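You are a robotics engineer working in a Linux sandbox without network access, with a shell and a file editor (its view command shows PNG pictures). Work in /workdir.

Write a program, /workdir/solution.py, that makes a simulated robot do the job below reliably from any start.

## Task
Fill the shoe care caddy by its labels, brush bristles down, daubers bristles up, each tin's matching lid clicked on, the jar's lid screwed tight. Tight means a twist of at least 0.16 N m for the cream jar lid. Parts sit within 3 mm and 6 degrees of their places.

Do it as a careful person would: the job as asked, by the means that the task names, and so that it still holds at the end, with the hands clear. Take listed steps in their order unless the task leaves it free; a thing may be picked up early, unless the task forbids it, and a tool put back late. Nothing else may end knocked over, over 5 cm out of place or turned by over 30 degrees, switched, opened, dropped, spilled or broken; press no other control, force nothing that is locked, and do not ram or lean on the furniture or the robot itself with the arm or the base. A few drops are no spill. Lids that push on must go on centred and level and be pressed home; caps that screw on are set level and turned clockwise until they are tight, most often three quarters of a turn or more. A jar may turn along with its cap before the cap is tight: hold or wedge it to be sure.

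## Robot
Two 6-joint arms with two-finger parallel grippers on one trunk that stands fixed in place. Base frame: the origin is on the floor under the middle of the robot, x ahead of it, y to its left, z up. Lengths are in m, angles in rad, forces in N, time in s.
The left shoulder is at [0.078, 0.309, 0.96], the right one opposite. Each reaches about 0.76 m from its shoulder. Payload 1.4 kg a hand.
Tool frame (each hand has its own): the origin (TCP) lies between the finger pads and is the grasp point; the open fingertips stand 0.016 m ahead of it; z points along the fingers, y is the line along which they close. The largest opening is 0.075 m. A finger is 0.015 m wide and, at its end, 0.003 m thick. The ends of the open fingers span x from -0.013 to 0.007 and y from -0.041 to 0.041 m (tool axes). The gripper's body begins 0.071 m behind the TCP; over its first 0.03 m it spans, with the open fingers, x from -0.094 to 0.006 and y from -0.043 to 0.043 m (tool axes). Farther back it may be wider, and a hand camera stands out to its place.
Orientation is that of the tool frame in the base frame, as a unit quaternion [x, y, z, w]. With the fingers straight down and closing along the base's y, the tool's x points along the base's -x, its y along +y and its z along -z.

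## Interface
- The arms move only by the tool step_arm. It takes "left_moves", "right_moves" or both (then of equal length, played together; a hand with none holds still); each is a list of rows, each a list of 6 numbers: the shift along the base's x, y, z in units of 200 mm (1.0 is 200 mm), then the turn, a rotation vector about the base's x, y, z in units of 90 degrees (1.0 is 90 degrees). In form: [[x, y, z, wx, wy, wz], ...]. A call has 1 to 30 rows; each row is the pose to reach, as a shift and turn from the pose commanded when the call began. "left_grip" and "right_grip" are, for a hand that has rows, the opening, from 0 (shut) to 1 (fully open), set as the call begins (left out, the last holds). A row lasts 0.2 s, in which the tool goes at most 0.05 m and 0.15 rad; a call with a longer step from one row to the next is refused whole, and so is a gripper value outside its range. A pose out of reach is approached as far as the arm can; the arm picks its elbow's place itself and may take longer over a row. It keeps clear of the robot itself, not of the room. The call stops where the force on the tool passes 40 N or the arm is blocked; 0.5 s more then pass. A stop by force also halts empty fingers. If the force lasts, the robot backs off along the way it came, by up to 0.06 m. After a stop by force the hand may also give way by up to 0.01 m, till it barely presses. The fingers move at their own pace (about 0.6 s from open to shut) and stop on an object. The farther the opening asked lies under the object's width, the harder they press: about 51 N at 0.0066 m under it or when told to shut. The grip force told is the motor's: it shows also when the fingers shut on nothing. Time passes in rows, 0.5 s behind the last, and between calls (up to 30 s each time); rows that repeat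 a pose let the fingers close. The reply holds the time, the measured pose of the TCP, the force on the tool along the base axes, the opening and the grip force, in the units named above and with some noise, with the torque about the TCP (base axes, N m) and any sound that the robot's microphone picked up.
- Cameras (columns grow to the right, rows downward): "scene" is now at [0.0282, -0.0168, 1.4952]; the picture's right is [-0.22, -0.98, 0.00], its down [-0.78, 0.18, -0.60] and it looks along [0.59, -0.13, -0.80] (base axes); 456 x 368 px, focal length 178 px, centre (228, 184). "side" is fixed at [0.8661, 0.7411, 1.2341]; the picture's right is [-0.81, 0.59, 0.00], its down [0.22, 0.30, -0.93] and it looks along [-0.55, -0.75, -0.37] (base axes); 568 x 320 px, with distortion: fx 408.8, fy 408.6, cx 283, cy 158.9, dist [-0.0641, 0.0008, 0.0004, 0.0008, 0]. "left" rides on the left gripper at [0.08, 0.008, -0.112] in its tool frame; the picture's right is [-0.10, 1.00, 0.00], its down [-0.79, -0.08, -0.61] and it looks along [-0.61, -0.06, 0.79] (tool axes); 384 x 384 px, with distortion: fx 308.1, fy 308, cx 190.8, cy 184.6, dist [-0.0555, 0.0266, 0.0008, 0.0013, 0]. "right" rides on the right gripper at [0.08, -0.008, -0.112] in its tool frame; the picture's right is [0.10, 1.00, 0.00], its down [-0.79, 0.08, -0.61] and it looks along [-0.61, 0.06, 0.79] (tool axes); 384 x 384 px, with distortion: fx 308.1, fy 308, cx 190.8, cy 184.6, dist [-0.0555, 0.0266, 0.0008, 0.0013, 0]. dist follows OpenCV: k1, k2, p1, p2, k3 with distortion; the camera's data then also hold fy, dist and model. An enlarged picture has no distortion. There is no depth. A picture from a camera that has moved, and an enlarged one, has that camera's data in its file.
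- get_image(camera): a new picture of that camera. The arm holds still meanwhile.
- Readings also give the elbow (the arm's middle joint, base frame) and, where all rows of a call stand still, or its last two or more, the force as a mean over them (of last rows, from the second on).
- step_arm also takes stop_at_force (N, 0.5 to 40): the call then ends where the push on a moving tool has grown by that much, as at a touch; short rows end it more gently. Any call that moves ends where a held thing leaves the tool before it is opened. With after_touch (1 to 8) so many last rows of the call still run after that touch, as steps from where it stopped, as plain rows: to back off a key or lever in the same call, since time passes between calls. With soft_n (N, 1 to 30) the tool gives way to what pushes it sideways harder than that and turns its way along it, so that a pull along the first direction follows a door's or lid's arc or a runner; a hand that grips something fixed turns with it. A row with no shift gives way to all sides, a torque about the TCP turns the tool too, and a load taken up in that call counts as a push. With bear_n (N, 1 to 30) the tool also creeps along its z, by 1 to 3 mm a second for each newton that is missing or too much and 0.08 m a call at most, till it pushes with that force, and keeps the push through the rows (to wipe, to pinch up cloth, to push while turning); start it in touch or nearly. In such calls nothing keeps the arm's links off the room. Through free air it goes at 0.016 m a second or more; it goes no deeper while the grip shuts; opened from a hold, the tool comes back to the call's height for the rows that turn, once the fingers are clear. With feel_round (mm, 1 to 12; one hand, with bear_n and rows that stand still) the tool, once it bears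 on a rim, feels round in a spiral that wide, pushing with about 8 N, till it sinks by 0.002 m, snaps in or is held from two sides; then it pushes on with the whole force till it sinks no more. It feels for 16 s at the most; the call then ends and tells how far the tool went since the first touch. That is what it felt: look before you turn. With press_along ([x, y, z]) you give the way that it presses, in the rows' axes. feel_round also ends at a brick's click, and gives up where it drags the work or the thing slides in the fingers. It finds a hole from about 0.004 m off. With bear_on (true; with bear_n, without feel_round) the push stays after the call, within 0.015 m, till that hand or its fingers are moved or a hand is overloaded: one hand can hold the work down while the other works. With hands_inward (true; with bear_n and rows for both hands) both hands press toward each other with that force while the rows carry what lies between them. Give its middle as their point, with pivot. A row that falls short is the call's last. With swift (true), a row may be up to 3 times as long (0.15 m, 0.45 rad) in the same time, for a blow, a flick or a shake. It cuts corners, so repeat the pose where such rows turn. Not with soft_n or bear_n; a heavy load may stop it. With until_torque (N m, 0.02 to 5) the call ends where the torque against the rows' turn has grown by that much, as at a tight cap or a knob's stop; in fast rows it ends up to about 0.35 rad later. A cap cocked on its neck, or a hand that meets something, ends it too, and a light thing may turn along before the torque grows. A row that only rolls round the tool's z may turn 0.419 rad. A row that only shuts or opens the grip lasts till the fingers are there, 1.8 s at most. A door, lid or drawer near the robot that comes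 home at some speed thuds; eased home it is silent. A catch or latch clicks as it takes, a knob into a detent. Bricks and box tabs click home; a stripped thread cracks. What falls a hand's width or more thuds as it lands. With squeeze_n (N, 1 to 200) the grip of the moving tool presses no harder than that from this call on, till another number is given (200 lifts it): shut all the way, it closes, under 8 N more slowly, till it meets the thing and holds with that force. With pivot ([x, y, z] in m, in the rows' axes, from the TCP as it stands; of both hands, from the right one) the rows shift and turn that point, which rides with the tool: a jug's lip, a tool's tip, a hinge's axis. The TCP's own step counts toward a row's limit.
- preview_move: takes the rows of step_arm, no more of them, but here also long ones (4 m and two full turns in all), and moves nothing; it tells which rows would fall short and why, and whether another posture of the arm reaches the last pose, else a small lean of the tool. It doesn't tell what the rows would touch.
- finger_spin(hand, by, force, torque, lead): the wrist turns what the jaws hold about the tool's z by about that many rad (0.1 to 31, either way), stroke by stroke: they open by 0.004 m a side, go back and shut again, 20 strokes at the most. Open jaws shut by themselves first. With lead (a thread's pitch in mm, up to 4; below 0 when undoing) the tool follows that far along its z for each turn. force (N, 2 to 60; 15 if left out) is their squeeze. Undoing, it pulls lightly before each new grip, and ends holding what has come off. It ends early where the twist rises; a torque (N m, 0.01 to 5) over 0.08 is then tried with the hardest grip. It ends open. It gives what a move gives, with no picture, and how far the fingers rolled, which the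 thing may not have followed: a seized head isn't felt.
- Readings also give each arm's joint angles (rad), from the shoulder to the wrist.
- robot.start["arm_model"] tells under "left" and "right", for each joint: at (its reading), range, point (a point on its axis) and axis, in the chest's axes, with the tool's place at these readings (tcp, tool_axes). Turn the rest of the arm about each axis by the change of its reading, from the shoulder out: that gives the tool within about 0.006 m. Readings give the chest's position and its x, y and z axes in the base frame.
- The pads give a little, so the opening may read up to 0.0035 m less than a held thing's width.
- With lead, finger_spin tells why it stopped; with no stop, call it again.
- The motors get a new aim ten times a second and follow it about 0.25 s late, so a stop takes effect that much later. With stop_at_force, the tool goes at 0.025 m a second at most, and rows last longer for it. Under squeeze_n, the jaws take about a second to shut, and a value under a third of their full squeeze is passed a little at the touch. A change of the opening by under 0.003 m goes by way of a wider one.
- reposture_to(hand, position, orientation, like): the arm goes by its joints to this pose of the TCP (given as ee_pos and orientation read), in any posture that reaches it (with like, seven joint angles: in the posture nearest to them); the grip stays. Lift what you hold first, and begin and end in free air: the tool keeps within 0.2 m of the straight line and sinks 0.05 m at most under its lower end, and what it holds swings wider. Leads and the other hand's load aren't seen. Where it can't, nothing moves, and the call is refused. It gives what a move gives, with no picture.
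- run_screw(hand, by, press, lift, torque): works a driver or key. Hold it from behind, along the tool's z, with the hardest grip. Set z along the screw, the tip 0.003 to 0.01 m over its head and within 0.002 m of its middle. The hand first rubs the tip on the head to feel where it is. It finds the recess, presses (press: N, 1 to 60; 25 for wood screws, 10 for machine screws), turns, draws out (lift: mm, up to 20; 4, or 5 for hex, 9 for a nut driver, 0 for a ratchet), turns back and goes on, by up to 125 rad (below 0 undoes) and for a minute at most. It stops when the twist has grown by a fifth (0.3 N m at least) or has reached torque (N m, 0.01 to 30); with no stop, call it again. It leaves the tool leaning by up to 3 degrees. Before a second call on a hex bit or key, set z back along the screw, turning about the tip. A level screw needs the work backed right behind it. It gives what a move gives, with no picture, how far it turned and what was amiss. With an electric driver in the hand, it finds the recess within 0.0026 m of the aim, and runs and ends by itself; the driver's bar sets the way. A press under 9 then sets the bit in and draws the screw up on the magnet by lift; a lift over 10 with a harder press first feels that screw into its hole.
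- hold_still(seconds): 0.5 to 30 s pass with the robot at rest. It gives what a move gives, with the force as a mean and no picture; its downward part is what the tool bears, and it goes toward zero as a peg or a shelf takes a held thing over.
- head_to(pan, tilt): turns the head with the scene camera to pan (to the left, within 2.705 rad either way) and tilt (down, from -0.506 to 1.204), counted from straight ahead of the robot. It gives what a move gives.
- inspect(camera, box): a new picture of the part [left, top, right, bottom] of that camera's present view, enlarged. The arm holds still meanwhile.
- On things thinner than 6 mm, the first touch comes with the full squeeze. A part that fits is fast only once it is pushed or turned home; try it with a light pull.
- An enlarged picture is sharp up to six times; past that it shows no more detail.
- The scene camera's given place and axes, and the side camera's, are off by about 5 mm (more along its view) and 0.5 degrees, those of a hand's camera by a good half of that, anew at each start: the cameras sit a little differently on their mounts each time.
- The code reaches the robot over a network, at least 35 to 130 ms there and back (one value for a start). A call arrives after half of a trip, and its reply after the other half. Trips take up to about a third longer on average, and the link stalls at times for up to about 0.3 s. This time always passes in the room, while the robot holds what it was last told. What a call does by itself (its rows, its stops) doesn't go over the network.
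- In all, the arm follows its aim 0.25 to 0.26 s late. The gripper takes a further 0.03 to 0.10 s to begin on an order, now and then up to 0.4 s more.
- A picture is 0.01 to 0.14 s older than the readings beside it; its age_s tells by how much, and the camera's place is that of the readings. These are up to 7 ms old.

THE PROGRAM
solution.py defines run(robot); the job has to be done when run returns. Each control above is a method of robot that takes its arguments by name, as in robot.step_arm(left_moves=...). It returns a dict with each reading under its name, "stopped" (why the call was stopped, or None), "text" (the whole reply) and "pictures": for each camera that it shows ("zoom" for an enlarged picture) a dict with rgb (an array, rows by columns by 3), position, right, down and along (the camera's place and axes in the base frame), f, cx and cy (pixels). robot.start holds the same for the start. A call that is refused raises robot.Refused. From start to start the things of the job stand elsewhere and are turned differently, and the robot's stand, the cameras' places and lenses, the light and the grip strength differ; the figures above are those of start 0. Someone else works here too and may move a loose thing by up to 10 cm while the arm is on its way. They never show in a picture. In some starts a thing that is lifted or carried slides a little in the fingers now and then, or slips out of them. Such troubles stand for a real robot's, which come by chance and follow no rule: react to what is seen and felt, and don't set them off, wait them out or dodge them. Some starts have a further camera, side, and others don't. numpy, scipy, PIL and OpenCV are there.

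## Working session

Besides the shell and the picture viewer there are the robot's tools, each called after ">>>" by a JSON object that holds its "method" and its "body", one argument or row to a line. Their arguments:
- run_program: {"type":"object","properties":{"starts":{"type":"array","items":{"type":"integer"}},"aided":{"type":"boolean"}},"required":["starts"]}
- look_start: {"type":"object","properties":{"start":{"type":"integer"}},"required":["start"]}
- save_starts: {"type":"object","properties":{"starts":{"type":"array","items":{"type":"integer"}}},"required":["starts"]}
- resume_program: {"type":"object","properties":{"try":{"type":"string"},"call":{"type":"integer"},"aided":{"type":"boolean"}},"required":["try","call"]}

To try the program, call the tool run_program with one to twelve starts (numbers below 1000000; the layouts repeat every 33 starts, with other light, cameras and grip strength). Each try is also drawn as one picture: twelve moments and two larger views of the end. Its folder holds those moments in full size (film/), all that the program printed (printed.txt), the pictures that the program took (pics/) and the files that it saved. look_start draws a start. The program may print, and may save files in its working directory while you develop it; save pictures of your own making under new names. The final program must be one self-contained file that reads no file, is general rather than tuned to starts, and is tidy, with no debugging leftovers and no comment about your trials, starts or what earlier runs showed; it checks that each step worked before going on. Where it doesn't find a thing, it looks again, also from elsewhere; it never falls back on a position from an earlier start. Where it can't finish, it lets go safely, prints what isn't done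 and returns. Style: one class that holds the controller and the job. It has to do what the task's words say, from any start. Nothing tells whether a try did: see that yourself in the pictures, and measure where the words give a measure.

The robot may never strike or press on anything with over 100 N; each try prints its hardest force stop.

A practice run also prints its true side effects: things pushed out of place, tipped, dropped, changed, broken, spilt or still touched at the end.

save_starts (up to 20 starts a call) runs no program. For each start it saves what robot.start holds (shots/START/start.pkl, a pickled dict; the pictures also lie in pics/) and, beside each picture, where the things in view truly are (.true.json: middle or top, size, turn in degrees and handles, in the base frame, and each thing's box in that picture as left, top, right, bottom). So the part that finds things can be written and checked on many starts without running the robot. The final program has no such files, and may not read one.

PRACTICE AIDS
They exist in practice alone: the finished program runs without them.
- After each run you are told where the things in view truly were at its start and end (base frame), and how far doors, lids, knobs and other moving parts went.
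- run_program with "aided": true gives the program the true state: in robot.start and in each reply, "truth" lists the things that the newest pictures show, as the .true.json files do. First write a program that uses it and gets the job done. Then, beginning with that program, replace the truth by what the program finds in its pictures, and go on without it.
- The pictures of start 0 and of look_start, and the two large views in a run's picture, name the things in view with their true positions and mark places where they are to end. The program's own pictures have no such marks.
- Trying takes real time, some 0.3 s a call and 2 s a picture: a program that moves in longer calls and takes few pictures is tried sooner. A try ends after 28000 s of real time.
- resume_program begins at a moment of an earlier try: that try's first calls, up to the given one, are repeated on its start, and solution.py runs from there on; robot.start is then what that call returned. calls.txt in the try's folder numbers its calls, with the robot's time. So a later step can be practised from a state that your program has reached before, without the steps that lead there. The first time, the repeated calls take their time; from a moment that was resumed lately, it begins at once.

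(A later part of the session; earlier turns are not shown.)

View /workdir/v.png

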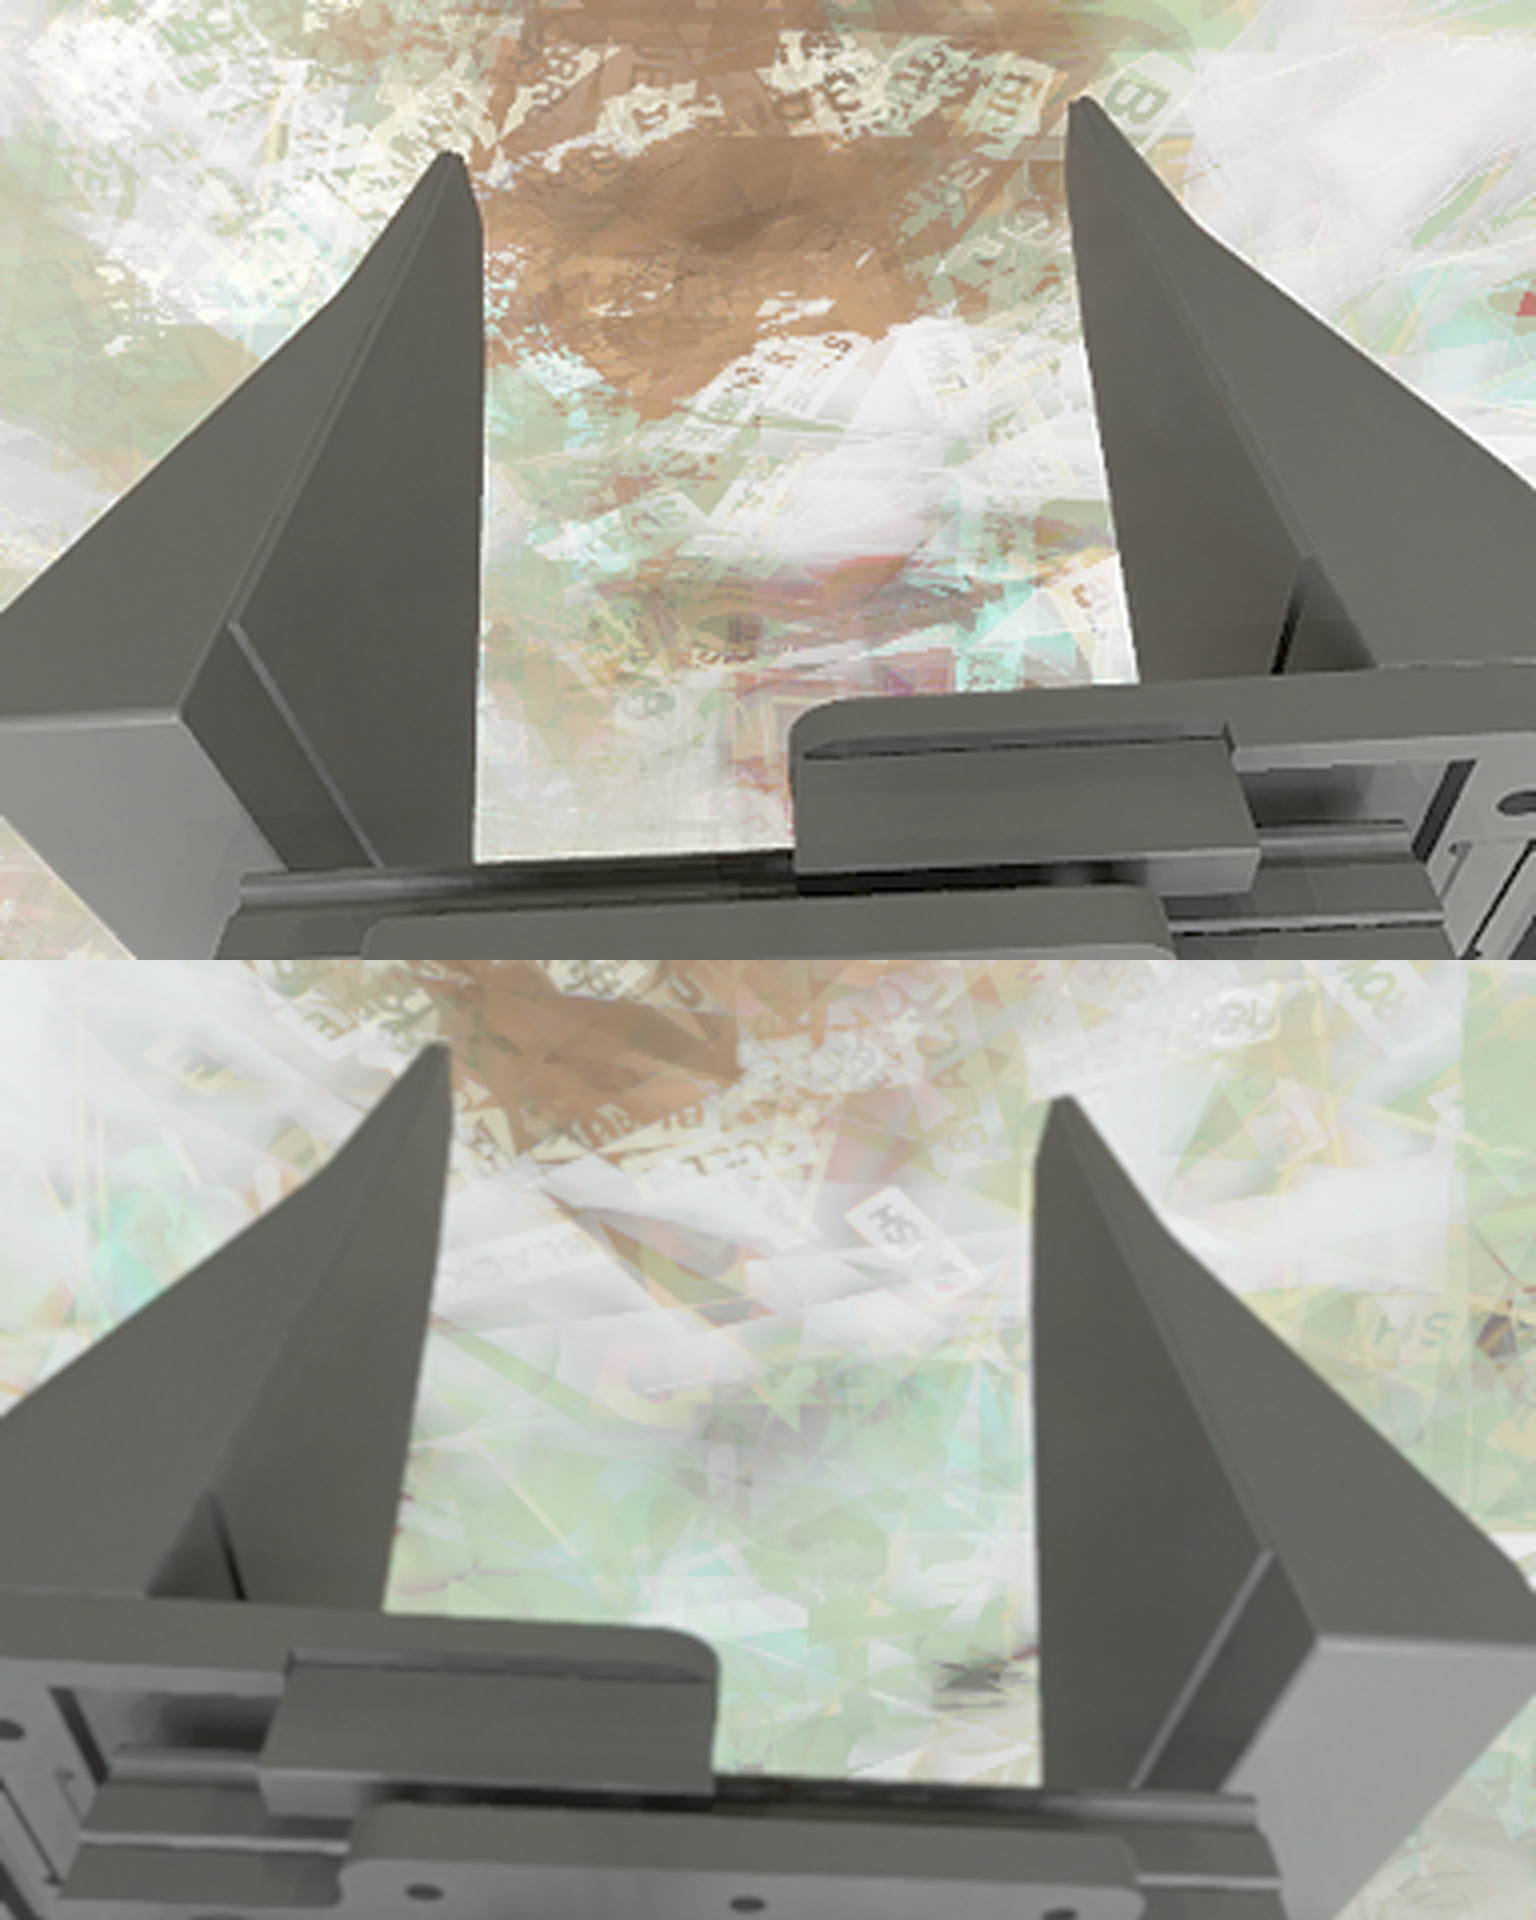

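```bash
cd /workdir; mkdir -p src; cat > src/a_head.py <<'E'
"""Fills the shoe care caddy by its labels and closes the tins and the jar.

All poses are 4 x 4 matrices in the caddy's frame: origin on the work board under the
caddy's middle, x away from the robot, y to its left, z up. Tables are in millimetres.
"""
from types import SimpleNamespace as Record

import cv2
import numpy as np
from scipy.spatial.transform import Rotation

MM = 0.001
DEG = np.pi / 180
X, Y, Z = np.eye(3)


# ---------------------------------------------------------------- geometry

def pose(shift=(0, 0, 0), turn=(0, 0, 0)):
    """Poses from shifts and rotation vectors, singly or in stacks."""
    shift, turn = np.broadcast_arrays(np.asarray(shift, float), np.asarray(turn, float))
    T = np.zeros(shift.shape[:-1] + (4, 4))
    T[..., :3, :3] = Rotation.from_rotvec(turn.reshape(-1, 3).copy()).as_matrix().reshape(T[..., :3, :3].shape)
    T[..., :3, 3] = shift
    T[..., 3, 3] = 1
    return T


def spin(axis, angle):
    return pose(turn=np.asarray(angle, float)[..., None] * axis)


def inv(T):
    out = T.copy()
    out[..., :3, :3] = np.swapaxes(T[..., :3, :3], -1, -2)
    out[..., :3, 3] = -np.einsum('...ji,...j->...i', T[..., :3, :3], T[..., :3, 3])
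    return out


def apply(T, points):
    """Carries (n, 3) points by a pose or a stack of poses."""
    return points @ np.swapaxes(T[..., :3, :3], -1, -2) + T[..., None, :3, 3]


def gap(A, B):
    """Shift and rotation vector that lead from pose A to pose B."""
    R = B[..., :3, :3] @ np.swapaxes(A[..., :3, :3], -1, -2)
    turn = Rotation.from_matrix(R.reshape(-1, 3, 3)).as_rotvec().reshape(R.shape[:-1])
    return np.concatenate([B[..., :3, 3] - A[..., :3, 3], turn], -1)


def moved(T, step):
    """The pose after a shift and a turn about its own origin; undoes gap."""
    step = np.asarray(step, float)
    out = pose(turn=step[..., 3:]) @ T
    out[..., :3, 3] = T[..., :3, 3] + step[..., :3]
    return out


def raised(T, height):
    return pose(np.asarray(height, float)[..., None] * Z) @ T


def frame(origin, *axes):
    """The pose whose axes come nearest to the given ones."""
    u, _, vt = np.linalg.svd(np.column_stack(axes))
    T = pose(origin)
    T[:3, :3] = u @ vt
    return T


def norm(v):
    return np.linalg.norm(v, axis=-1)


def unit(v):
    return v / (norm(v)[..., None] + 1e-12)


def slope(T):
    """Angle between a pose's z and the vertical."""
    return np.arccos(np.clip(T[..., 2, 2], -1, 1))


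def box_distance(points, boxes):
    """Signed distance to the nearest of some boxes (x0, x1, y0, y1, z0, z1)."""
    best = np.full(points.shape[:-1], np.inf)
    for box in boxes:
        d = np.maximum(box[::2] - points, points - box[1::2])
        best = np.minimum(best, norm(np.maximum(d, 0)) + np.minimum(d.max(-1), 0))
    return best


# ---------------------------------------------------------------- outlines and shapes

def contour(corners, paints, closed=True, spacing=4.0, normal=Z):
    """Edge points along a polygon; its inside lies to the left, seen against the normal."""
    corners = np.array(corners, float)
    ends = np.roll(corners, -1, 0) if closed else corners[1:]
    points, tangents = [], []
    for a, b in zip(corners, ends):
        n = max(1, round(norm(b - a) / spacing))
        points += [a + (b - a) * (k + 0.5) / n for k in range(n)]
        tangents += [unit(b - a)] * n
    return Record(points=np.array(points) * MM, tangents=np.array(tangents), outward=np.cross(tangents, normal),
                  paints=np.tile([PAINTS.index(p) for p in paints], (len(points), 1)))


def rectangle(x0, x1, y0, y1, z):
    return [(x0, y0, z), (x1, y0, z), (x1, y1, z), (x0, y1, z)]


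def circle(x, y, z, radius, n=32):
    radius /= np.cos(np.pi / n)
    return [(x + radius * np.cos(a), y + radius * np.sin(a), z) for a in np.arange(n) * 2 * np.pi / n]


def joined(records):
    return Record(**{key: np.concatenate([vars(r)[key] for r in records]) for key in vars(records[0])})


def picked(record, index):
    return Record(**{key: value[index] for key, value in vars(record).items()})


def carried(T, edges):
    R = T[:3, :3].T
    return Record(points=apply(T, edges.points), tangents=edges.tangents @ R, outward=edges.outward @ R,
                  paints=edges.paints)


def loft(profile, core=(0, 0)):
    """A solid whose profile (radius, height, paint from there on) is swept round a rectangular core."""
    r, z = np.array([row[:2] for row in profile], float).T * MM
    paints = np.array([PAINTS.index(row[2]) for row in profile[:-1]])
    core = np.array(core) * MM
    if core.any():
        anchors, angles = [], []
        corners = core * [(1, 1), (-1, 1), (-1, -1), (1, -1)]
        for k, (a, b) in enumerate(zip(corners, np.roll(corners, -1, 0))):
            n = round(norm(b - a) / 0.004)
            anchors += [a] * 5 + [a + (b - a) * (i + 0.5) / n for i in range(n)]
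            angles += list(k + np.linspace(0, 1, 5)) + [k + 1] * n
        anchors, angles = np.array(anchors), np.array(angles) * np.pi / 2
    else:
        anchors, angles = np.zeros((56, 2)), np.arange(56) * 2 * np.pi / 56
    radial = np.column_stack([np.cos(angles), np.sin(angles), 0 * angles])
    anchors = np.column_stack([anchors, 0 * angles]) * (r > 0)[:, None, None]
    points = anchors + r[:, None, None] * radial + z[:, None, None] * Z
    dr, dz = unit(np.column_stack([np.diff(r), np.diff(z)])).T
    normals = dz[:, None, None] * radial - dr[:, None, None] * Z

    step = np.roll(points, -1, 1) - points
    area = norm(np.cross(points[1:] - points[:-1], step[1:] + step[:-1])).ravel()
    draw = np.searchsorted(np.cumsum(area), (np.arange(400) + 0.5) / 400 * area.sum())
    i, j = np.unravel_index(draw, normals.shape[:2])
    t = 0.1 + 0.8 * (np.arange(400) * 0.618 % 1)[:, None]
    t = np.where(r[i, None] == 0, np.sqrt(t), np.where(r[i + 1, None] == 0, 1 - np.sqrt(t), t))
    skin = Record(points=points[i, j] * (1 - t) + points[i + 1, j] * t, normals=normals[i, j], paints=paints[i])

    convex = dr[:-1] * dz[1:] - dz[:-1] * dr[1:] > 1e-3
    slabs = [(min(r[k], r[k + 1]), z[k], z[k + 1]) for k in range(len(dz)) if z[k + 1] - z[k] > 0.9 * MM]
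    return Record(points=points, normals=normals, tangents=np.cross(Z, radial), paints=paints, convex=convex,
                  skin=skin, hull=points[1:-1][convex][:, ::2].reshape(-1, 3), slabs=slabs, core=core,
                  half=core + r.max(), height=z.max(), round=not core.any())


def shape_distance(shape, T, points):
    """Signed distance from points to a lofted solid at pose T."""
    p = (points - T[:3, 3]) @ T[:3, :3]
    reach = norm(np.maximum(abs(p[..., :2]) - shape.core, 0))
    best = np.full(reach.shape, np.inf)
    for radius, low, high in shape.slabs:
        a, b = reach - radius, np.maximum(low - p[..., 2], p[..., 2] - high)
        best = np.minimum(best, np.hypot(np.maximum(a, 0), np.maximum(b, 0)) + np.minimum(np.maximum(a, b), 0))
    return best


def outline(shape, T, eye):
    """The silhouette and the paint borders that a lofted solid shows to an eye."""
    P, N, paints = shape.points, shape.normals, shape.paints
    facing = (N * (apply(inv(T), eye[None]) - P[:-1])).sum(-1)
    below, above = facing[:-1] > 0, facing[1:] > 0
    i, j = np.nonzero((below != above) & shape.convex[:, None])
    found = [Record(points=P[i + 1, j], tangents=shape.tangents[j], outward=N[i, j] + N[i + 1, j],
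                    paints=np.column_stack([paints[i + above[i, j]], 0 * i]))]
    i, j = np.nonzero(below & above & (paints[:-1] != paints[1:])[:, None])
    found.append(Record(points=P[i + 1, j], tangents=shape.tangents[j], outward=unit(P[i + 2, j] - P[i + 1, j]),
                        paints=np.column_stack([paints[i], paints[i + 1]])))
    for i, j in zip(*np.nonzero(facing * np.roll(facing, -1, 1) < 0)):
        k = (j + 1) % P.shape[1]
        t = facing[i, j] / (facing[i, j] - facing[i, k])
        a, b = P[i:i + 2, j] * (1 - t) + P[i:i + 2, k] * t
        n = int(norm(b - a) / 0.0025)
        if n:
            found.append(Record(points=a + (b - a) * (np.arange(n)[:, None] + 0.5) / n,
                                tangents=np.tile(unit(b - a), (n, 1)), outward=np.tile(N[i, j], (n, 1)),
                                paints=np.tile([paints[i], 0], (n, 1))))
    return carried(T, joined(found))


E
cat > src/b_tables.py <<'E'
# ---------------------------------------------------------------- the work station

# Each paint's colour once the board is balanced to its own, and the shades it takes in shadow and gloss.
COLOURS = {
    'any': ((128, 128, 128), 0.0, 9.0),
    'board': ((137, 158, 125), 0.4, 1.5),
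    'table': ((215, 215, 215), 0.4, 1.4),
    'rim': ((200, 170, 120), 0.4, 1.5),
    'wood': ((140, 88, 54), 0.3, 1.6),
    'pocket': ((100, 60, 38), 0.2, 2.0),
    'paper': ((240, 235, 215), 0.4, 1.3),
    'metal': ((190, 190, 180), 0.4, 1.5),
    'black': ((42, 42, 42), 0.1, 2.2),
    'brown': ((110, 68, 46), 0.3, 1.8),
    'red': ((160, 42, 42), 0.3, 1.9),
    'green': ((55, 110, 80), 0.3, 1.7),
    'china': ((225, 220, 205), 0.4, 1.3),
    'cream': ((235, 220, 180), 0.4, 1.3),
    'beech': ((195, 145, 80), 0.35, 1.5),
    'yellow': ((210, 180, 85), 0.35, 1.4),
}
PAINTS = list(COLOURS)

TABLE_Z = -11 * MM
BOARD = np.array([-152.5, 112.5, -410, 410, -11, 0]) * MM
FIXTURES = np.array([
    (-94, 94, -153, 153, 0, 8),
    (-91, 8, -150, 150, 0, 21),
    (8, 91, -150, 150, 0, 27),
    (8, 91, -150, -48, 0, 42),
    (-6, 26, 174, 206, 0, 25),
    (-71, -39, 174, 206, 0, 25),
]) * MM

LABELS = joined([contour(rectangle(*label), ('paper', 'wood'), spacing=5.0) for label in (
    [(-86.8, -69.6, y - 28.15, y + 28.15, 22.5) for y in (111, 37, -37, -111)]
    + [(17.2, 34.5, 54.4, 110.6, 27.9), (17.2, 34.5, -44.2, 2.1, 27.9),
       (17.2, 34.5, -97.3, -50.9, 42.9), (17.2, 34.5, -147.3, -100.9, 42.9)])])
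LANDMARKS = joined(
    [LABELS,
     contour(rectangle(-145.7, -131.6, -50.1, 50.1, 0.5), ('paper', 'board'), spacing=6.0),
     contour(rectangle(-148.8, 108.8, -406.3, 406.3, 0.3), ('board', 'rim'), spacing=12.0)]
    + [contour(rim, ('pocket', 'wood'), spacing=6.0) for rim in (
        [circle(-36.5, y, 21, 26.9) for y in (111, 37, -37)]
        + [circle(-36.5, -111, 21, 23.3), circle(65.5, -73.8, 42, 7.4, 14), circle(65.5, -123.8, 42, 7.4, 14),
           rectangle(43.7, 83.9, 21.5, 143.3, 27), rectangle(50.3, 77.5, -39.6, -2.4, 27)])])


def tin_shape(paint):
    return loft([(0, 0, paint), (26, 0, paint), (26, 12, paint), (27.3, 12.1, paint), (27.3, 14, paint),
                 (25.3, 14.1, 'metal'), (25.3, 27, 'metal'), (24.7, 27, paint), (0, 27, paint)])


def lid_shape(paint, radius, height):
    return loft([(0, 0, paint), (radius, 0, paint), (radius, height - 2, paint), (radius - 0.6, height - 0.6, paint),
                 (radius - 2, height, paint), (0, height, paint)])


def dauber_shape(paint):
    return loft([(0, 0, 'beech'), (6.5, 0, 'beech'), (6.5, 68, 'beech'), (11, 72, 'beech'), (11, 80, 'beech'),
                 (9.5, 80, paint), (9.5, 99, paint), (0, 99, paint)])


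JAR = loft([(0, 0, 'china'), (22.5, 0, 'china'), (22.5, 16, 'green'), (22.5, 33, 'china'), (22.5, 38, 'china'),
            (19.5, 39, 'china'), (19.5, 52, 'china'), (0, 52, 'china')])
BRUSH = loft([(0, 0, 'black'), (1, 0, 'black'), (1, 21, 'beech'), (4, 21, 'beech'), (5, 23, 'beech'),
              (5, 34, 'beech'), (4, 36.2, 'beech'), (2, 37, 'beech'), (0, 37, 'beech')], core=(55, 14))
BLOCK = loft([(0, 0, 'yellow'), (1, 0, 'yellow'), (2, 1, 'yellow'), (2, 33, 'yellow'), (1, 34, 'yellow'),
              (0, 34, 'yellow')], core=(16, 11))

# The finger's silhouette in the hand camera: tool x, distance outside the pad, tool z.
FINGER_OUTLINE = [(7, 24, -58), (7, 6.5, -20), (5, 2, 15), (3, 0, 16), (-13, 0, 3), (-75, 0, -55)]


E
cat > src/c_vision.py <<'E'
class CaddyJob:
    """The robot's controller and the job that it does."""

    # ------------------------------------------------------------ pictures

    @staticmethod
    def view_of(picture, camera):
        """A picture with the pose of its camera."""
        return Record(image=picture['rgb'].astype(np.float32), camera=camera, f=picture['f'],
                      centre=np.array([picture['cx'], picture['cy']]) - 0.5, gain=np.ones(3), hand=None)

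    @staticmethod
    def project(view, points):
        p = (points - view.camera[:3, 3]) @ view.camera[:3, :3]
        return p[..., :2] / np.maximum(p[..., 2:], 1e-3) * view.f + view.centre

    @staticmethod
    def sample(image, pixels):
        flat = pixels.reshape(-1, 2).astype(np.float32)
        grid = np.resize(flat, (len(flat) // 512 + 1, 512, 2))
        values = cv2.remap(image, grid, None, cv2.INTER_LINEAR, borderMode=cv2.BORDER_REPLICATE)
        return values.reshape(-1, *image.shape[2:])[:len(flat)].reshape(pixels.shape[:-1] + image.shape[2:])

    @staticmethod
    def framed(view, pixels, margin=3):
        return ((pixels > margin) & (pixels < np.array(view.image.shape[1::-1]) - 1 - margin)).all(-1)

    @staticmethod
    def likeness(colours, paints):
        """How well balanced colours fit the paints with these indices, from 0 to 1."""
        typical, darkest, brightest = (np.array([c[k] for c in COLOURS.values()], float)[paints] for k in range(3))

        def hue(c):
            c = c + 0.08 * c.sum(-1, keepdims=True) + 6
            return np.log(c[..., ::2] / c[..., 1:2])

        seen, wanted = hue(colours), hue(typical)
        share = np.clip((seen * wanted).sum(-1) / ((wanted ** 2).sum(-1) + 1e-6), 0.55, 1.35)
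        miss = norm(seen - share[..., None] * wanted) / (0.06 + 0.12 * norm(wanted))
        shade = (colours.sum(-1) + 1) / typical.sum(-1)
        off = np.log(np.clip(shade, darkest + 1e-6, brightest) / shade) / 0.2
        return np.where(np.asarray(paints) > 0, np.exp(-0.5 * (miss ** 2 + off ** 2)), 1.0)

    def visible(self, view, points, solids=(), fixtures=True):
        """Which points the view shows, past the gripper, the caddy and the given (shape, pose) solids."""
        pixels = self.project(view, points)
        shown = self.framed(view, pixels)
        if view.hand:
            cover = self.sample(view.hand.mask, pixels)
            outside = abs(apply(inv(view.hand.tool), points)[:, 1]) > view.hand.opening / 2 - 0.5 * MM
            shown &= (cover < 1.5) & ~((cover > 0) & outside)
        steps = np.array([1.5, 3, 5, 8, 12, 17, 23, 30, 39, 50, 63, 78, 96, 118]) * MM
        rays = points[shown, None] + unit(view.camera[:3, 3] - points[shown])[:, None] * steps[:, None]
        depth = box_distance(rays, FIXTURES) if fixtures else np.ones(rays.shape[:2])
        for shape, T in solids:
            depth = np.minimum(depth, shape_distance(shape, T, rays))
        shown[shown] = depth.min(1, initial=1.0) > -0.25 * MM
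        return shown

    def edge_candidates(self, view, edges, axes, sigma, reach):
        """The steps in colour across each expected edge, and how a motion about the axes shifts that edge."""
        pixels = self.project(view, edges.points)
        along = unit(self.project(view, edges.points + 1e-4 * edges.tangents) - pixels)
        across = along[:, ::-1] * [1, -1]
        across *= np.sign(((self.project(view, edges.points + 1e-4 * edges.outward) - pixels) * across)
                          .sum(1))[:, None]
        nudges = axes @ pose(*np.split(np.diag(sigma) * 0.01, 2, 1)) @ inv(axes)
        jacobian = ((self.project(view, apply(nudges, edges.points)) - pixels) * across).sum(-1).T * 100
        width = np.clip(reach * np.median(norm(jacobian)), 3.5, 48)
        pitch = 0.5 if width < 12 else 1.0
        offsets = np.arange(-round(width / pitch) - 8, round(width / pitch) + 9) * pitch
        line = pixels[:, None] + offsets[:, None] * across[:, None]
        profile = sum(self.sample(view.image, line + k * along[:, None]) for k in (-1, 0, 1)) * view.gain / 3
        n = round(1 / pitch)
        step = np.roll(profile, -n, 1) - np.roll(profile, n, 1)
        size = norm(step)
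        before, after = np.roll(size, 1, 1), np.roll(size, -1, 1)
        peak = (size >= before) & (size > after) & (size > 7) & (abs(offsets) <= width) & self.framed(view, line)
        contrast = size / (norm(profile) + 60)
        strength = np.where(peak, contrast / (contrast + 0.12), 0)
        row = np.arange(len(pixels))[:, None]
        best = np.argsort(-strength, 1)[:, :10]
        place = offsets + 0.5 * pitch * (after - before) / np.maximum(2 * size - before - after, 1e-6)

        inner, outer = edges.paints[:, :1], edges.paints[:, 1:]
        typical = np.array([c[0] for c in COLOURS.values()], float)
        agrees = (unit(step[row, best]) * unit(typical[outer] - typical[inner])).sum(-1)
        fits_in = self.likeness(profile[row, np.maximum(best - 3 * n, 0)], inner)
        beyond = profile[row, np.minimum(best + 3 * n, len(offsets) - 1)]
        fits_out = np.where(outer > 0, self.likeness(beyond, outer), 1 - self.likeness(beyond, inner))
        polarity = np.where(outer > 0, np.clip(agrees * 2, 0, 1), 1.0)
        polarity = np.where(inner == PAINTS.index('pocket'), np.maximum(polarity, 0.5), polarity)
        strength = strength[row, best] * (0.25 + 0.75 * fits_in) * (0.5 + 0.5 * fits_out) * polarity
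        return Record(jacobian=jacobian, places=place[row, best], strength=strength, width=np.full(len(pixels), width))

    def align(self, views, edges_in, axes, sigma):
        """Finds the small motion about the axes that lays expected edges on those in the pictures.

        edges_in(view, motion) gives the visible edges after a motion; sigma is the motion's spread.
        The result holds the motion, its six numbers, their information and the share of edges met.
        """
        x = np.zeros(6)
        fit = Record(motion=np.eye(4), step=x, information=np.zeros((6, 6)), support=0.0, count=0)
        for reach, tries in ((2.5, 48), (0.8, 16), (0.0, 1), (0.0, 1)):
            seen = [(view, edges_in(view, fit.motion)) for view in views]
            seen = [self.edge_candidates(view, edges, axes, sigma, reach) for view, edges in seen if len(edges.points)]
            if not seen:
                break
            found = joined(seen)
            J, n = found.jacobian, len(found.width)
            worth = min(1.0, 40 / n)
            steps = self.random.normal(size=(tries, 6)) * reach / 2.2 * (np.arange(tries) > 0)[:, None]
            widest = max(found.width.max() / 6, 1.0)
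            for scale in np.geomspace(widest, max(widest / 3, 0.6), 7):
                miss = found.places - (steps @ J.T)[..., None]
                pull = found.strength * np.exp(-0.5 * (miss / scale) ** 2)
                total = pull.sum(-1)
                weight = pull / (total[..., None] + 0.15) * worth / (0.6 * scale) ** 2
                information = (J.T * weight.sum(-1)[:, None]) @ J
                push = (weight * miss).sum(-1) @ J - (x + steps)
                steps += np.linalg.solve(information + np.eye(6), push[..., None])[..., 0]
            best = np.argmax(worth * np.log1p(total / 0.15).sum(1) - 0.5 * ((x + steps) ** 2).sum(1))
            x = x + steps[best]
            spread = np.where(sigma > 0, sigma, 1.0)
            fit = Record(motion=axes @ pose(*np.split(x * sigma, 2)) @ inv(axes), step=x * sigma,
                         information=information[best] / np.outer(spread, spread),
                         support=float(np.mean(total[best] / (total[best] + 0.15))), count=n)
        return fit

    def fit_shape(self, views, shape, T, sigma, axes=None, others=(), fixtures=True):
        """Refines the pose of a solid; sigma is about the axes, or else the world's at the solid's middle."""
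        def edges_in(view, motion):
            edges = outline(shape, motion @ T, view.camera[:3, 3])
            return picked(edges, self.visible(view, edges.points, [(shape, motion @ T), *others], fixtures))

        if axes is None:
            axes = pose(T[:3, 3] + T[:3, 2] * shape.height / 2)
        fit = self.align(views, edges_in, axes, np.array(sigma, float))
        fit.pose = fit.motion @ T
        return fit

E
cat > build.py <<'E'
import glob
s=''.join(open(f).read() for f in sorted(glob.glob('/workdir/src/*.py')))
open('/workdir/dev/job.py','w').write(s)
print(len(s.splitlines()),'lines')
E
python build.py
cat > dev/dbg.py <<'E'
import sys; sys.path.insert(0,'/workdir/dev')
from job import *
import pickle, glob, json, time
from PIL import Image
np.set_printoptions(precision=2,suppress=True,linewidth=170)
def blank():
    J=CaddyJob.__new__(CaddyJob); J.random=np.random.default_rng(0); return J
def campose(p): return frame(p['position'],p['right'],p['down'],p['along'])
def dots(im,uv,sc,col=(0,255,255),r=1.0):
    for u in (uv+.5)*sc-.5:
        if abs(u).max()<5000: cv2.circle(im,(int(u[0]*16),int(u[1]*16)),int(16*r),col,-1,cv2.LINE_AA,4)
def draw(v,P,sc=2,col=(0,255,255)):
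    im=cv2.resize(np.clip(v.image,0,255).astype(np.uint8),None,fx=sc,fy=sc,interpolation=cv2.INTER_CUBIC)
    if len(P): dots(im,CaddyJob.project(v,P),sc,col)
    return im
def sheet(ims,cols,out='/workdir/v.png',sc=1):
    h=max(i.shape[0] for i in ims); w=max(i.shape[1] for i in ims); M=np.zeros((h*((len(ims)+cols-1)//cols),w*min(cols,len(ims)),3),np.uint8)
    for k,i in enumerate(ims): M[k//cols*h:k//cols*h+i.shape[0],k%cols*w:k%cols*w+i.shape[1]]=i
    if sc!=1: M=cv2.resize(M,None,fx=sc,fy=sc,interpolation=cv2.INTER_AREA)
    Image.fromarray(M).save(out)
def mount0(g):
    al=np.array([-.609,-.0597*g,.791]); ri=np.array([-.0975*g,.9952,0]); return frame([.0802,.008*g,-.1116],ri,np.cross(al,ri),al)
def things(s):
    T={}
    for f in glob.glob(f'/workdir/shots/{s%33}/pics/*.true.json'):
        for t in json.load(open(f))['things']: T[t['name']]=t
    return T
E
cat > dev/t1.py <<'E'
from dbg import *
a=pickle.load(open('/workdir/runs/008_start4/objs.pkl','rb')); b=pickle.load(open('/workdir/runs/009_start26/objs.pkl','rb'))
J=blank(); ims=[]; out=[]
SH={'brown wax lid':lid_shape('brown',28.5,15),'black wax lid':lid_shape('black',28.5,15),'horsehair brush':BRUSH,'suede block':BLOCK,'brown wax tin':tin_shape('brown'),'shoe cream jar':JAR,'cream jar lid':lid_shape('green',23,16),'black dauber':dauber_shape('black')}
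for s,L in((4,a[-7:]),(26,b)):
  for e in L:
    t=things(s)[e['tag']]; sh=SH[e['tag']]; v=J.view_of(e['pic'],campose(e['pic']))
    px=v.image.reshape(-1,3); g=px[(px[:,1]>px[:,0]*1.03)&(px[:,1]>px[:,2]*1.1)&(px[:,1]>90)&(px[:,1]<px[:,0]*1.3)]; v.gain=np.array([137,158,125])/np.median(g,0)
    T=pose(t['centre'])@spin(Y,-t['tilt']*DEG)@spin(Z,t['yaw']*DEG)@pose([0,0,-sh.height/2])
    t0=time.time(); best=None
    for k in range(4):
        f=J.fit_shape([v],sh,T,[.008,.008,.005,.06,.06,0 if sh.round else .06],fixtures=False)
        if best is None or f.support>best.support: best=f
    f=best;print(e['tag'],'%.2f'%f.support,f.count,f.step[:3]*1000,f.step[3:]/DEG,'%.2fs'%((time.time()-t0)/4),v.gain)
    E=outline(sh,f.pose,v.camera[:3,3]); E=picked(E,J.visible(v,E.points,[(sh,f.pose)],False)); ims.append(draw(v,E.points,1.25)); out.append((e['tag'],v,f.pose))
sheet(ims,4); pickle.dump(out,open('/workdir/dev/t1.pkl','wb'))
E
cd dev; python t1.py
```

```text
416 lines
brown wax lid 0.72 66 [ 2.37 -2.42 -3.71] [-0.27  0.33  0.  ] 0.02s [1.08 1.06 1.04]
black wax lid 0.65 66 [ 2.65 -2.02 -4.34] [-0.92  0.81  0.  ] 0.02s [0.86 0.85 0.82]
black wax lid 0.66 66 [ 4.79 -1.45 -4.63] [-1.05  0.52  0.  ] 0.02s [0.97 0.96 0.93]
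horsehair brush 0.54 134 [ 2.   -1.15 -6.4 ] [-0.16  3.55 -0.  ] 0.04s [0.88 0.88 0.86]
horsehair brush 0.55 131 [ 4.88 -2.35 -4.81] [-0.34  2.07 -0.28] 0.04s [1.05 1.03 1.02]
suede block 0.73 72 [ 2.22 -0.66 -5.45] [-1.66 -0.13  0.23] 0.02s [0.94 0.93 0.91]
suede block 0.76 72 [ 5.7  -0.53 -5.2 ] [-1.1   0.16 -0.41] 0.02s [0.99 0.97 0.95]
brown wax tin 0.50 181 [ 8.96 -3.47 -1.94] [-1.09 -3.13  0.  ] 0.04s [1.21 1.33 1.39]
brown wax tin 0.45 184 [ 9.29 -1.14  6.98] [-0.45 -3.44  0.  ] 0.05s [1.21 1.33 1.39]
shoe cream jar 0.58 154 [ 8.63 -3.73  1.72] [-1.59 -5.11  0.  ] 0.04s [1.25 1.36 1.44]
shoe cream jar 0.21 154 [ 6.04 -3.75  1.55] [-0.79 -4.42  0.  ] 0.04s [1.38 1.5  1.58]
cream jar lid 0.70 66 [ 5.98 -6.46  2.63] [-2.44 -2.43  0.  ] 0.02s [1.22 1.33 1.4 ]
cream jar lid 0.72 66 [ 3.16 -4.74 11.39] [-0.87 -2.5   0.  ] 0.02s [1.11 1.21 1.28]
black dauber 0.25 189 [-3.82 -0.71  9.57] [-2.17 -1.34  0.  ] 0.05s [1.11 1.22 1.29]
```

View /workdir/v.png

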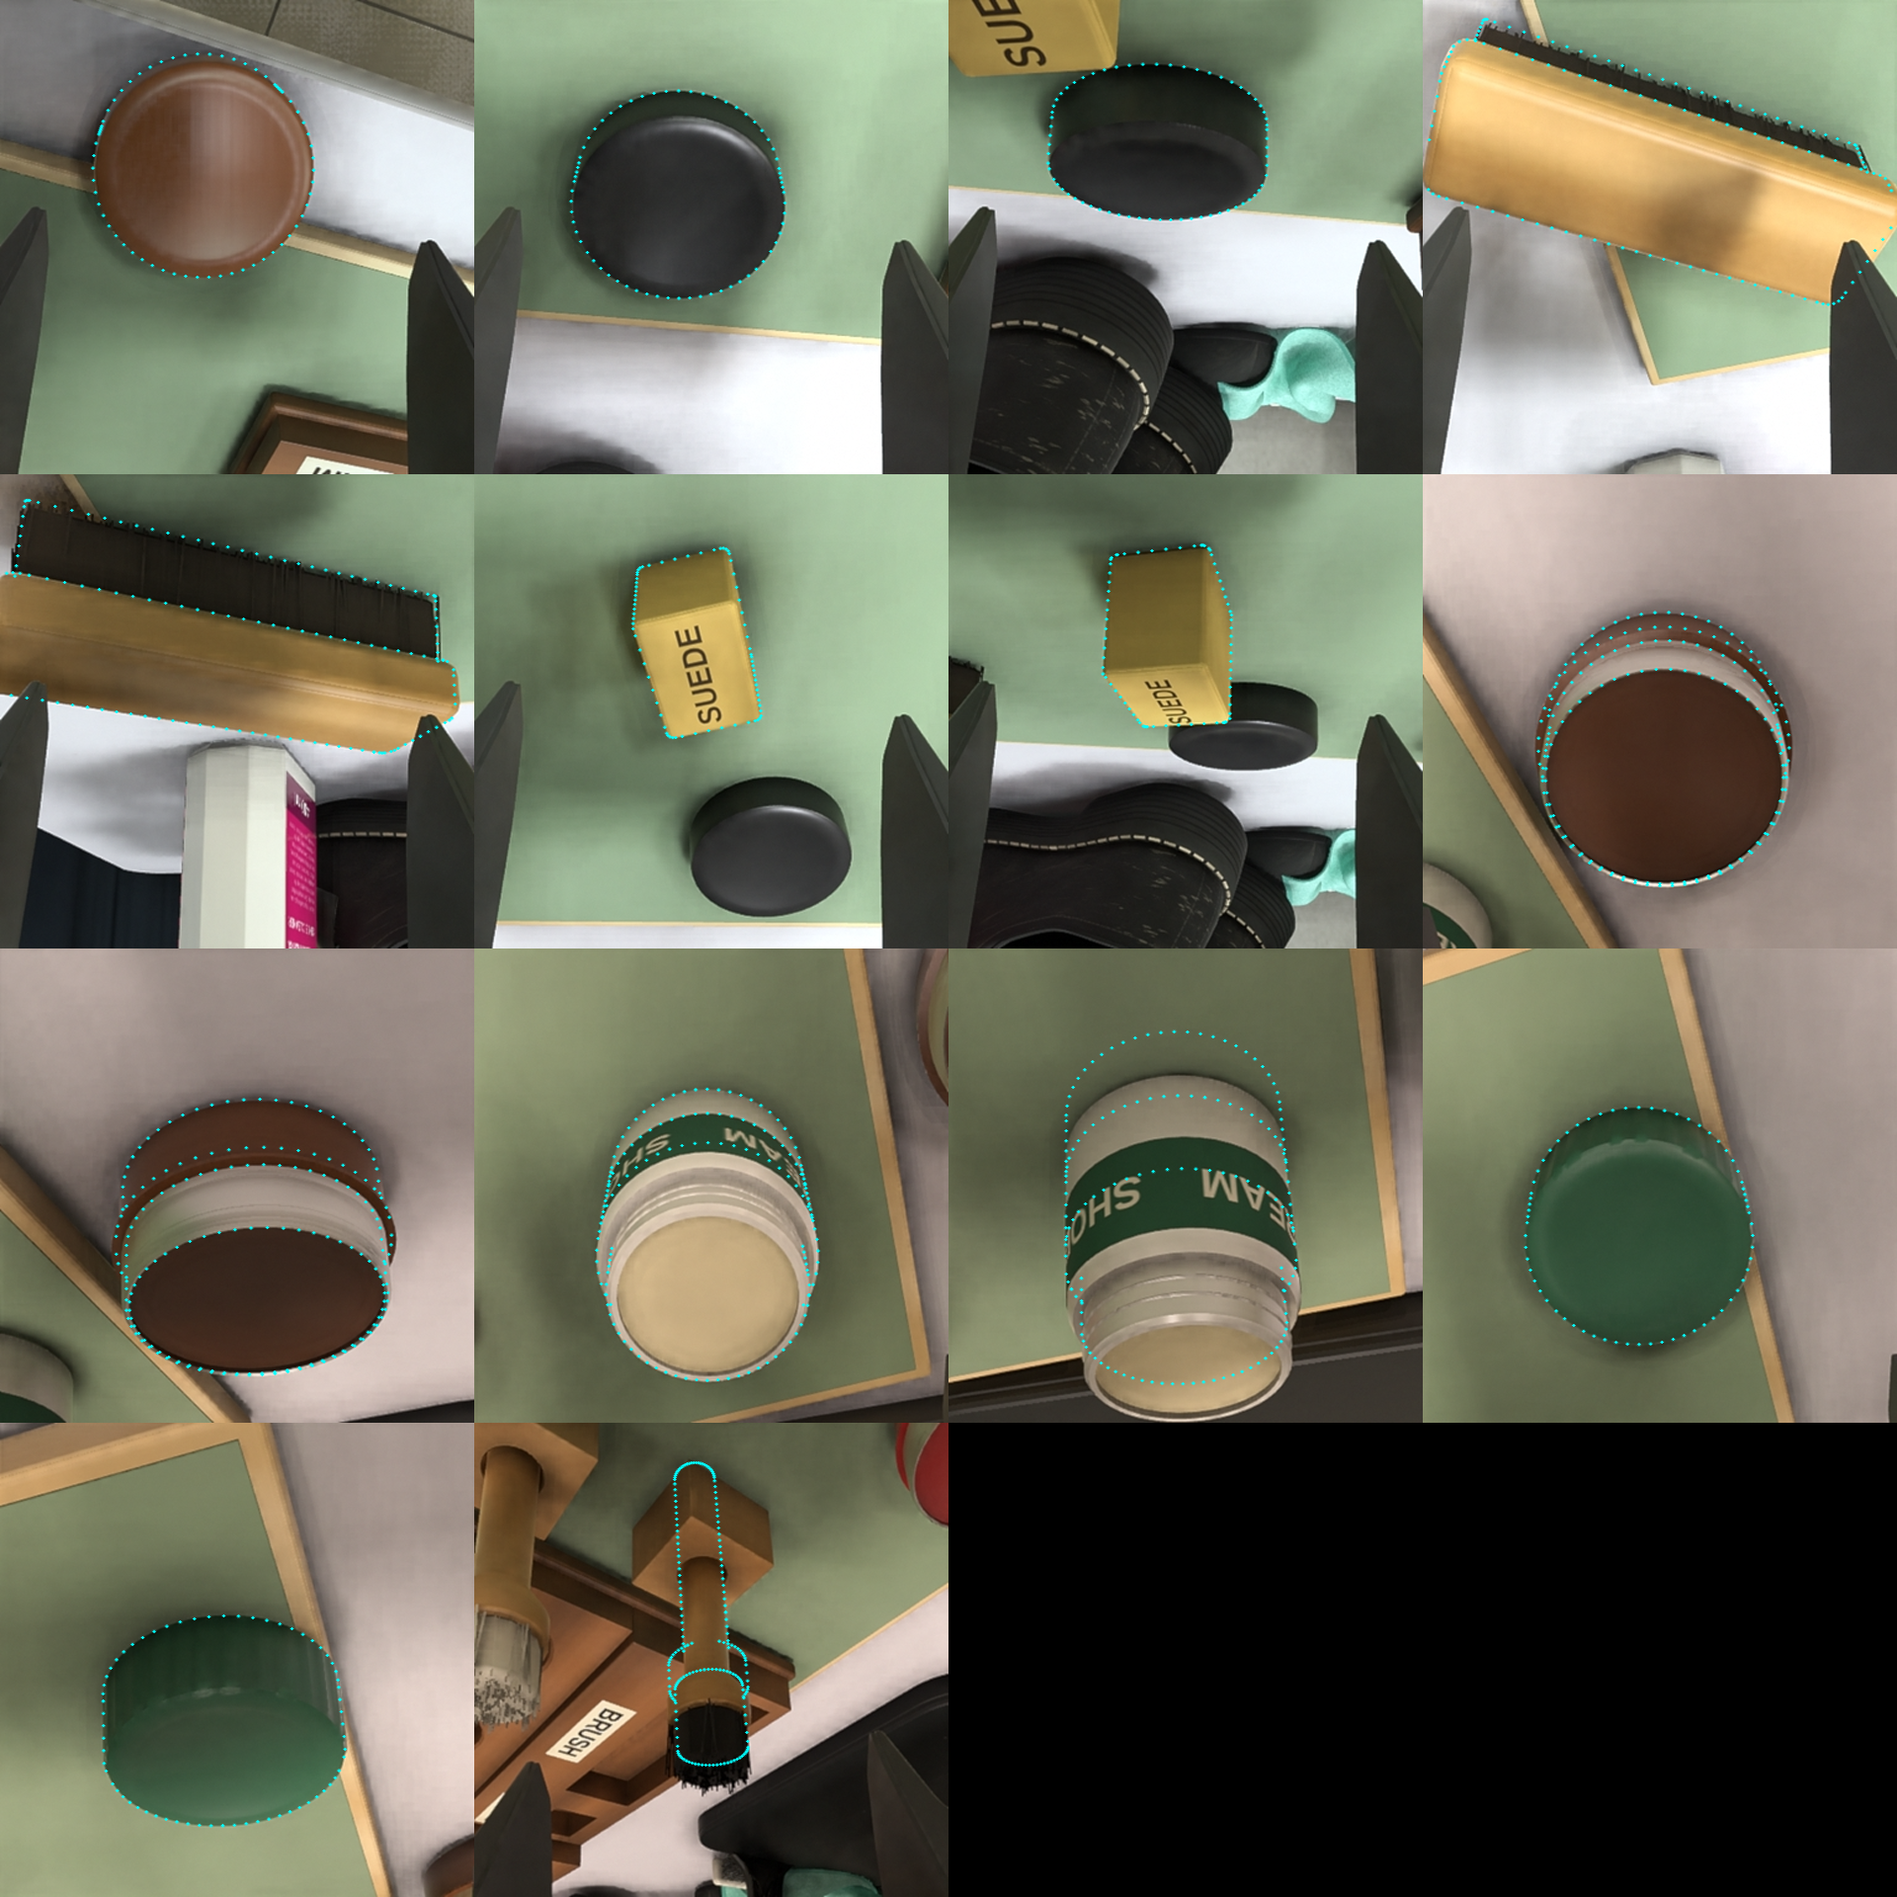

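```bash
cd /workdir; python - <<'E'
import re
s=open('src/c_vision.py').read()
s=s.replace("""3.5, 48)
        pitch = 0.5 if width < 12 else 1.0
""","""3.5, 90)
        pitch = 0.5 if width < 12 else 1.0
""")
open('src/c_vision.py','w').write(s)
s=open('src/a_head.py').read()
s=s.replace("""        anchors, angles = np.zeros((56, 2)), np.arange(56) * 2 * np.pi / 56
""","""        n = 56 if r.max() > 0.015 else 28
        anchors, angles = np.zeros((n, 2)), np.arange(n) * 2 * np.pi / n
""")
open('src/a_head.py','w').write(s)
E
python build.py; cd dev; cat > t2.py <<'E'
from dbg import *
from scipy.optimize import least_squares
J=blank()
views=[]
for s in range(33):
    st=pickle.load(open(f'/workdir/shots/{s}/start.pkl','rb'))
    for h,g in(('left',1),('right',-1)):
        p=st['pictures'][h]; K=np.array([[p['f'],0,p['cx']],[0,p.get('fy',p['f']),p['cy']],[0,0,1]])
        K2=np.array([[299,0,190.8],[0,299,184.4],[0,0,1.]])
        q=dict(p); q['rgb']=cv2.undistort(p['rgb'],K,np.array(p['dist']),None,K2); q.update(f=299,cx=191.3,cy=184.9)
        v=J.view_of(q,mount0(g)); v.g=g; v.w=.0752; views.append(v)
# initial outline by back projection of picked pixels (left camera, finger at y<0)
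v=views[0]; cam=mount0(1)
def back(u,axis,val):
    d=cam[:3,:3]@np.r_[(np.array(u)/4+[0,120]-.5-v.centre)/299,1]; return (cam[:3,3]+d*(val-cam[axis,3])/d[axis])*1000
for u in[(0,612),(335,295),(440,155)]: print(back(u,0,.007))
for u in[(460,155),(483,225),(475,860)]: print(back(u,1,-.0376))
for u in[(1536,490),(1195,228),(1090,100)]: print(back(u,0,.007))
for u in[(1072,102),(1065,180),(1138,680)]: print(back(u,1,.0376))
F=np.array([(7,*[-1,1]*back(u,0,.007)[1:]-[37.6,0]) for u in[(0,612),(335,295),(440,155)]]+[back(u,1,-.0376)*[1,0,1] for u in[(460,155),(483,225),(475,700)]])
free=[(0,1),(1,1),(1,2),(2,1),(2,2),(3,0),(3,2),(4,0),(4,2),(5,0)]
def edges(F,w,n=[12,12,2,6,16]):
    R=[]
    for s in(-1,1):
        C=(F+[0,w*500,0])*[1,s,1]/1000
        for k in range(5):
            a,b=C[k],C[k+1]; t=(np.arange(n[k])[:,None]+.5)/n[k]
            o=[[0,s,0],[0,s,0],[1,0,1],[-1,0,1],[-1,0,1]][k]
            R.append(Record(points=a+(b-a)*t,tangents=np.tile(unit(b-a),(n[k],1)),outward=np.tile(o,(n[k],1)).astype(float),paints=np.tile([PAINTS.index('black'),0],(n[k],1))))
    return joined(R)
for it in range(5):
    E=edges(F,.0752); obs=[]; S=[]
    for v in views:
        f=J.align([v],lambda vw,m:carried(m,E),v.camera,np.array([.003,.003,.003,.005,.005,.005]))
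        Em=carried(f.motion,E); c=J.edge_candidates(v,Em,v.camera,np.ones(6)*.001,0)
        k=(c.strength*np.exp(-.5*(c.places/2)**2)).argmax(1); i=np.arange(len(k)); px=J.project(v,Em.points)
        al=unit(J.project(v,Em.points+1e-4*Em.tangents)-px); ac=al[:,::-1]*[1,-1]; ac*=np.sign(((J.project(v,Em.points+1e-4*Em.outward)-px)*ac).sum(1))[:,None]
        obs.append((v,f.step,px+ac*c.places[i,k][:,None],ac,c.strength[i,k]*(c.strength[i,k]>.25))); S.append(f.step); v.fit=f
    S=np.array(S); n=len(obs)
    def res(z):
        G=F.copy()
        for (a,b),d in zip(free,z): G[a,b]+=d
        P=edges(G,.0752).points; r=[]
        for j,(v,st,u,ac,w) in enumerate(obs):
            x=st+z[10+6*j:16+6*j]*.001; M=v.camera@pose(x[:3],x[3:])@inv(v.camera)
            r.append(np.r_[((J.project(v,apply(M,P))-u)*ac).sum(1)*w,x/[.002,.002,.002,.004,.004,.004]*.4])
        return np.array(r)
    z=np.zeros(10+6*n)
    for gn in range(3):
        r=res(z); m=r.shape[1]; A=np.zeros((n,m,len(z)))
        for j in range(10): e=z.copy(); e[j]+=1e-3; A[:,:,j]=(res(e)-r)/1e-3
        for j in range(6):
            e=z.copy(); e[10+j::6]+=1e-3; d=(res(e)-r)/1e-3
            for k in range(n): A[k,:,10+6*k+j]=d[k]
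        w=1/(1+(r/.4)**2); w[:,-6:]=1; A=A.reshape(n*m,-1); w=w.ravel()
        z-=np.linalg.solve(A.T@(A*w[:,None])+1e-3*np.eye(len(z)),A.T@(w*r.ravel()))
    for (a,b),d in zip(free,z): F[a,b]+=d
    print('med',np.median(abs(r[:,:-6][r[:,:-6]!=0])),'mean',S.mean(0)*1000,'sd',S.std(0)*1000, 'support',np.percentile([v.fit.support for v in views],[0,10,50]))
print(np.round(F,1).tolist())
sheet([draw(v,apply(v.fit.motion,E.points),2)[240:620] for v in views[2:10]],2)
E
python t2.py
```

```text
417 lines
[  7.   -59.62 -54.18]
[  7.   -43.47 -16.87]
[  7.   -38.11   8.75]
[  3.65 -37.6   13.87]
[ -7.67 -37.6   14.56]
[-51.35 -37.6  -46.69]
[  7.    58.39 -51.77]
[  7.    43.24 -16.8 ]
[ 7.   38.48  8.83]
[ 3.93 37.6  13.77]
[-8.03 37.6  14.69]
[-41.16  37.6  -35.31]
med 0.062455514997880844 mean [-0.6  -0.75 -0.44 10.85 -0.7  -0.09] sd [1.66 1.69 3.63 2.3  2.43 3.59] support [0.37 0.5  0.6 ]
med 0.06133613645780311 mean [-0.61 -0.49 -0.13 -0.6  -0.64 -0.02] sd [1.62 1.72 3.65 2.22 2.16 2.85] support [0.41 0.52 0.63]
med 0.06237426296743806 mean [-0.61 -0.51 -0.13 -0.53 -0.64 -0.05] sd [1.62 1.72 3.65 2.24 2.15 2.83] support [0.4  0.51 0.63]
med 0.06296714030979719 mean [-0.61 -0.52 -0.14 -0.5  -0.65 -0.04] sd [1.62 1.72 3.65 2.23 2.16 2.82] support [0.4  0.51 0.63]
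med 0.06283059224548342 mean [-0.61 -0.52 -0.13 -0.46 -0.66 -0.03] sd [1.62 1.71 3.65 2.24 2.16 2.81] support [0.4  0.51 0.63]
[[7.0, 23.4, -54.2], [7.0, 6.7, -14.3], [7.0, 1.8, 12.8], [4.8, -0.0, 15.1], [-8.0, -0.0, 14.1], [-40.5, -0.0, -33.3]]
```

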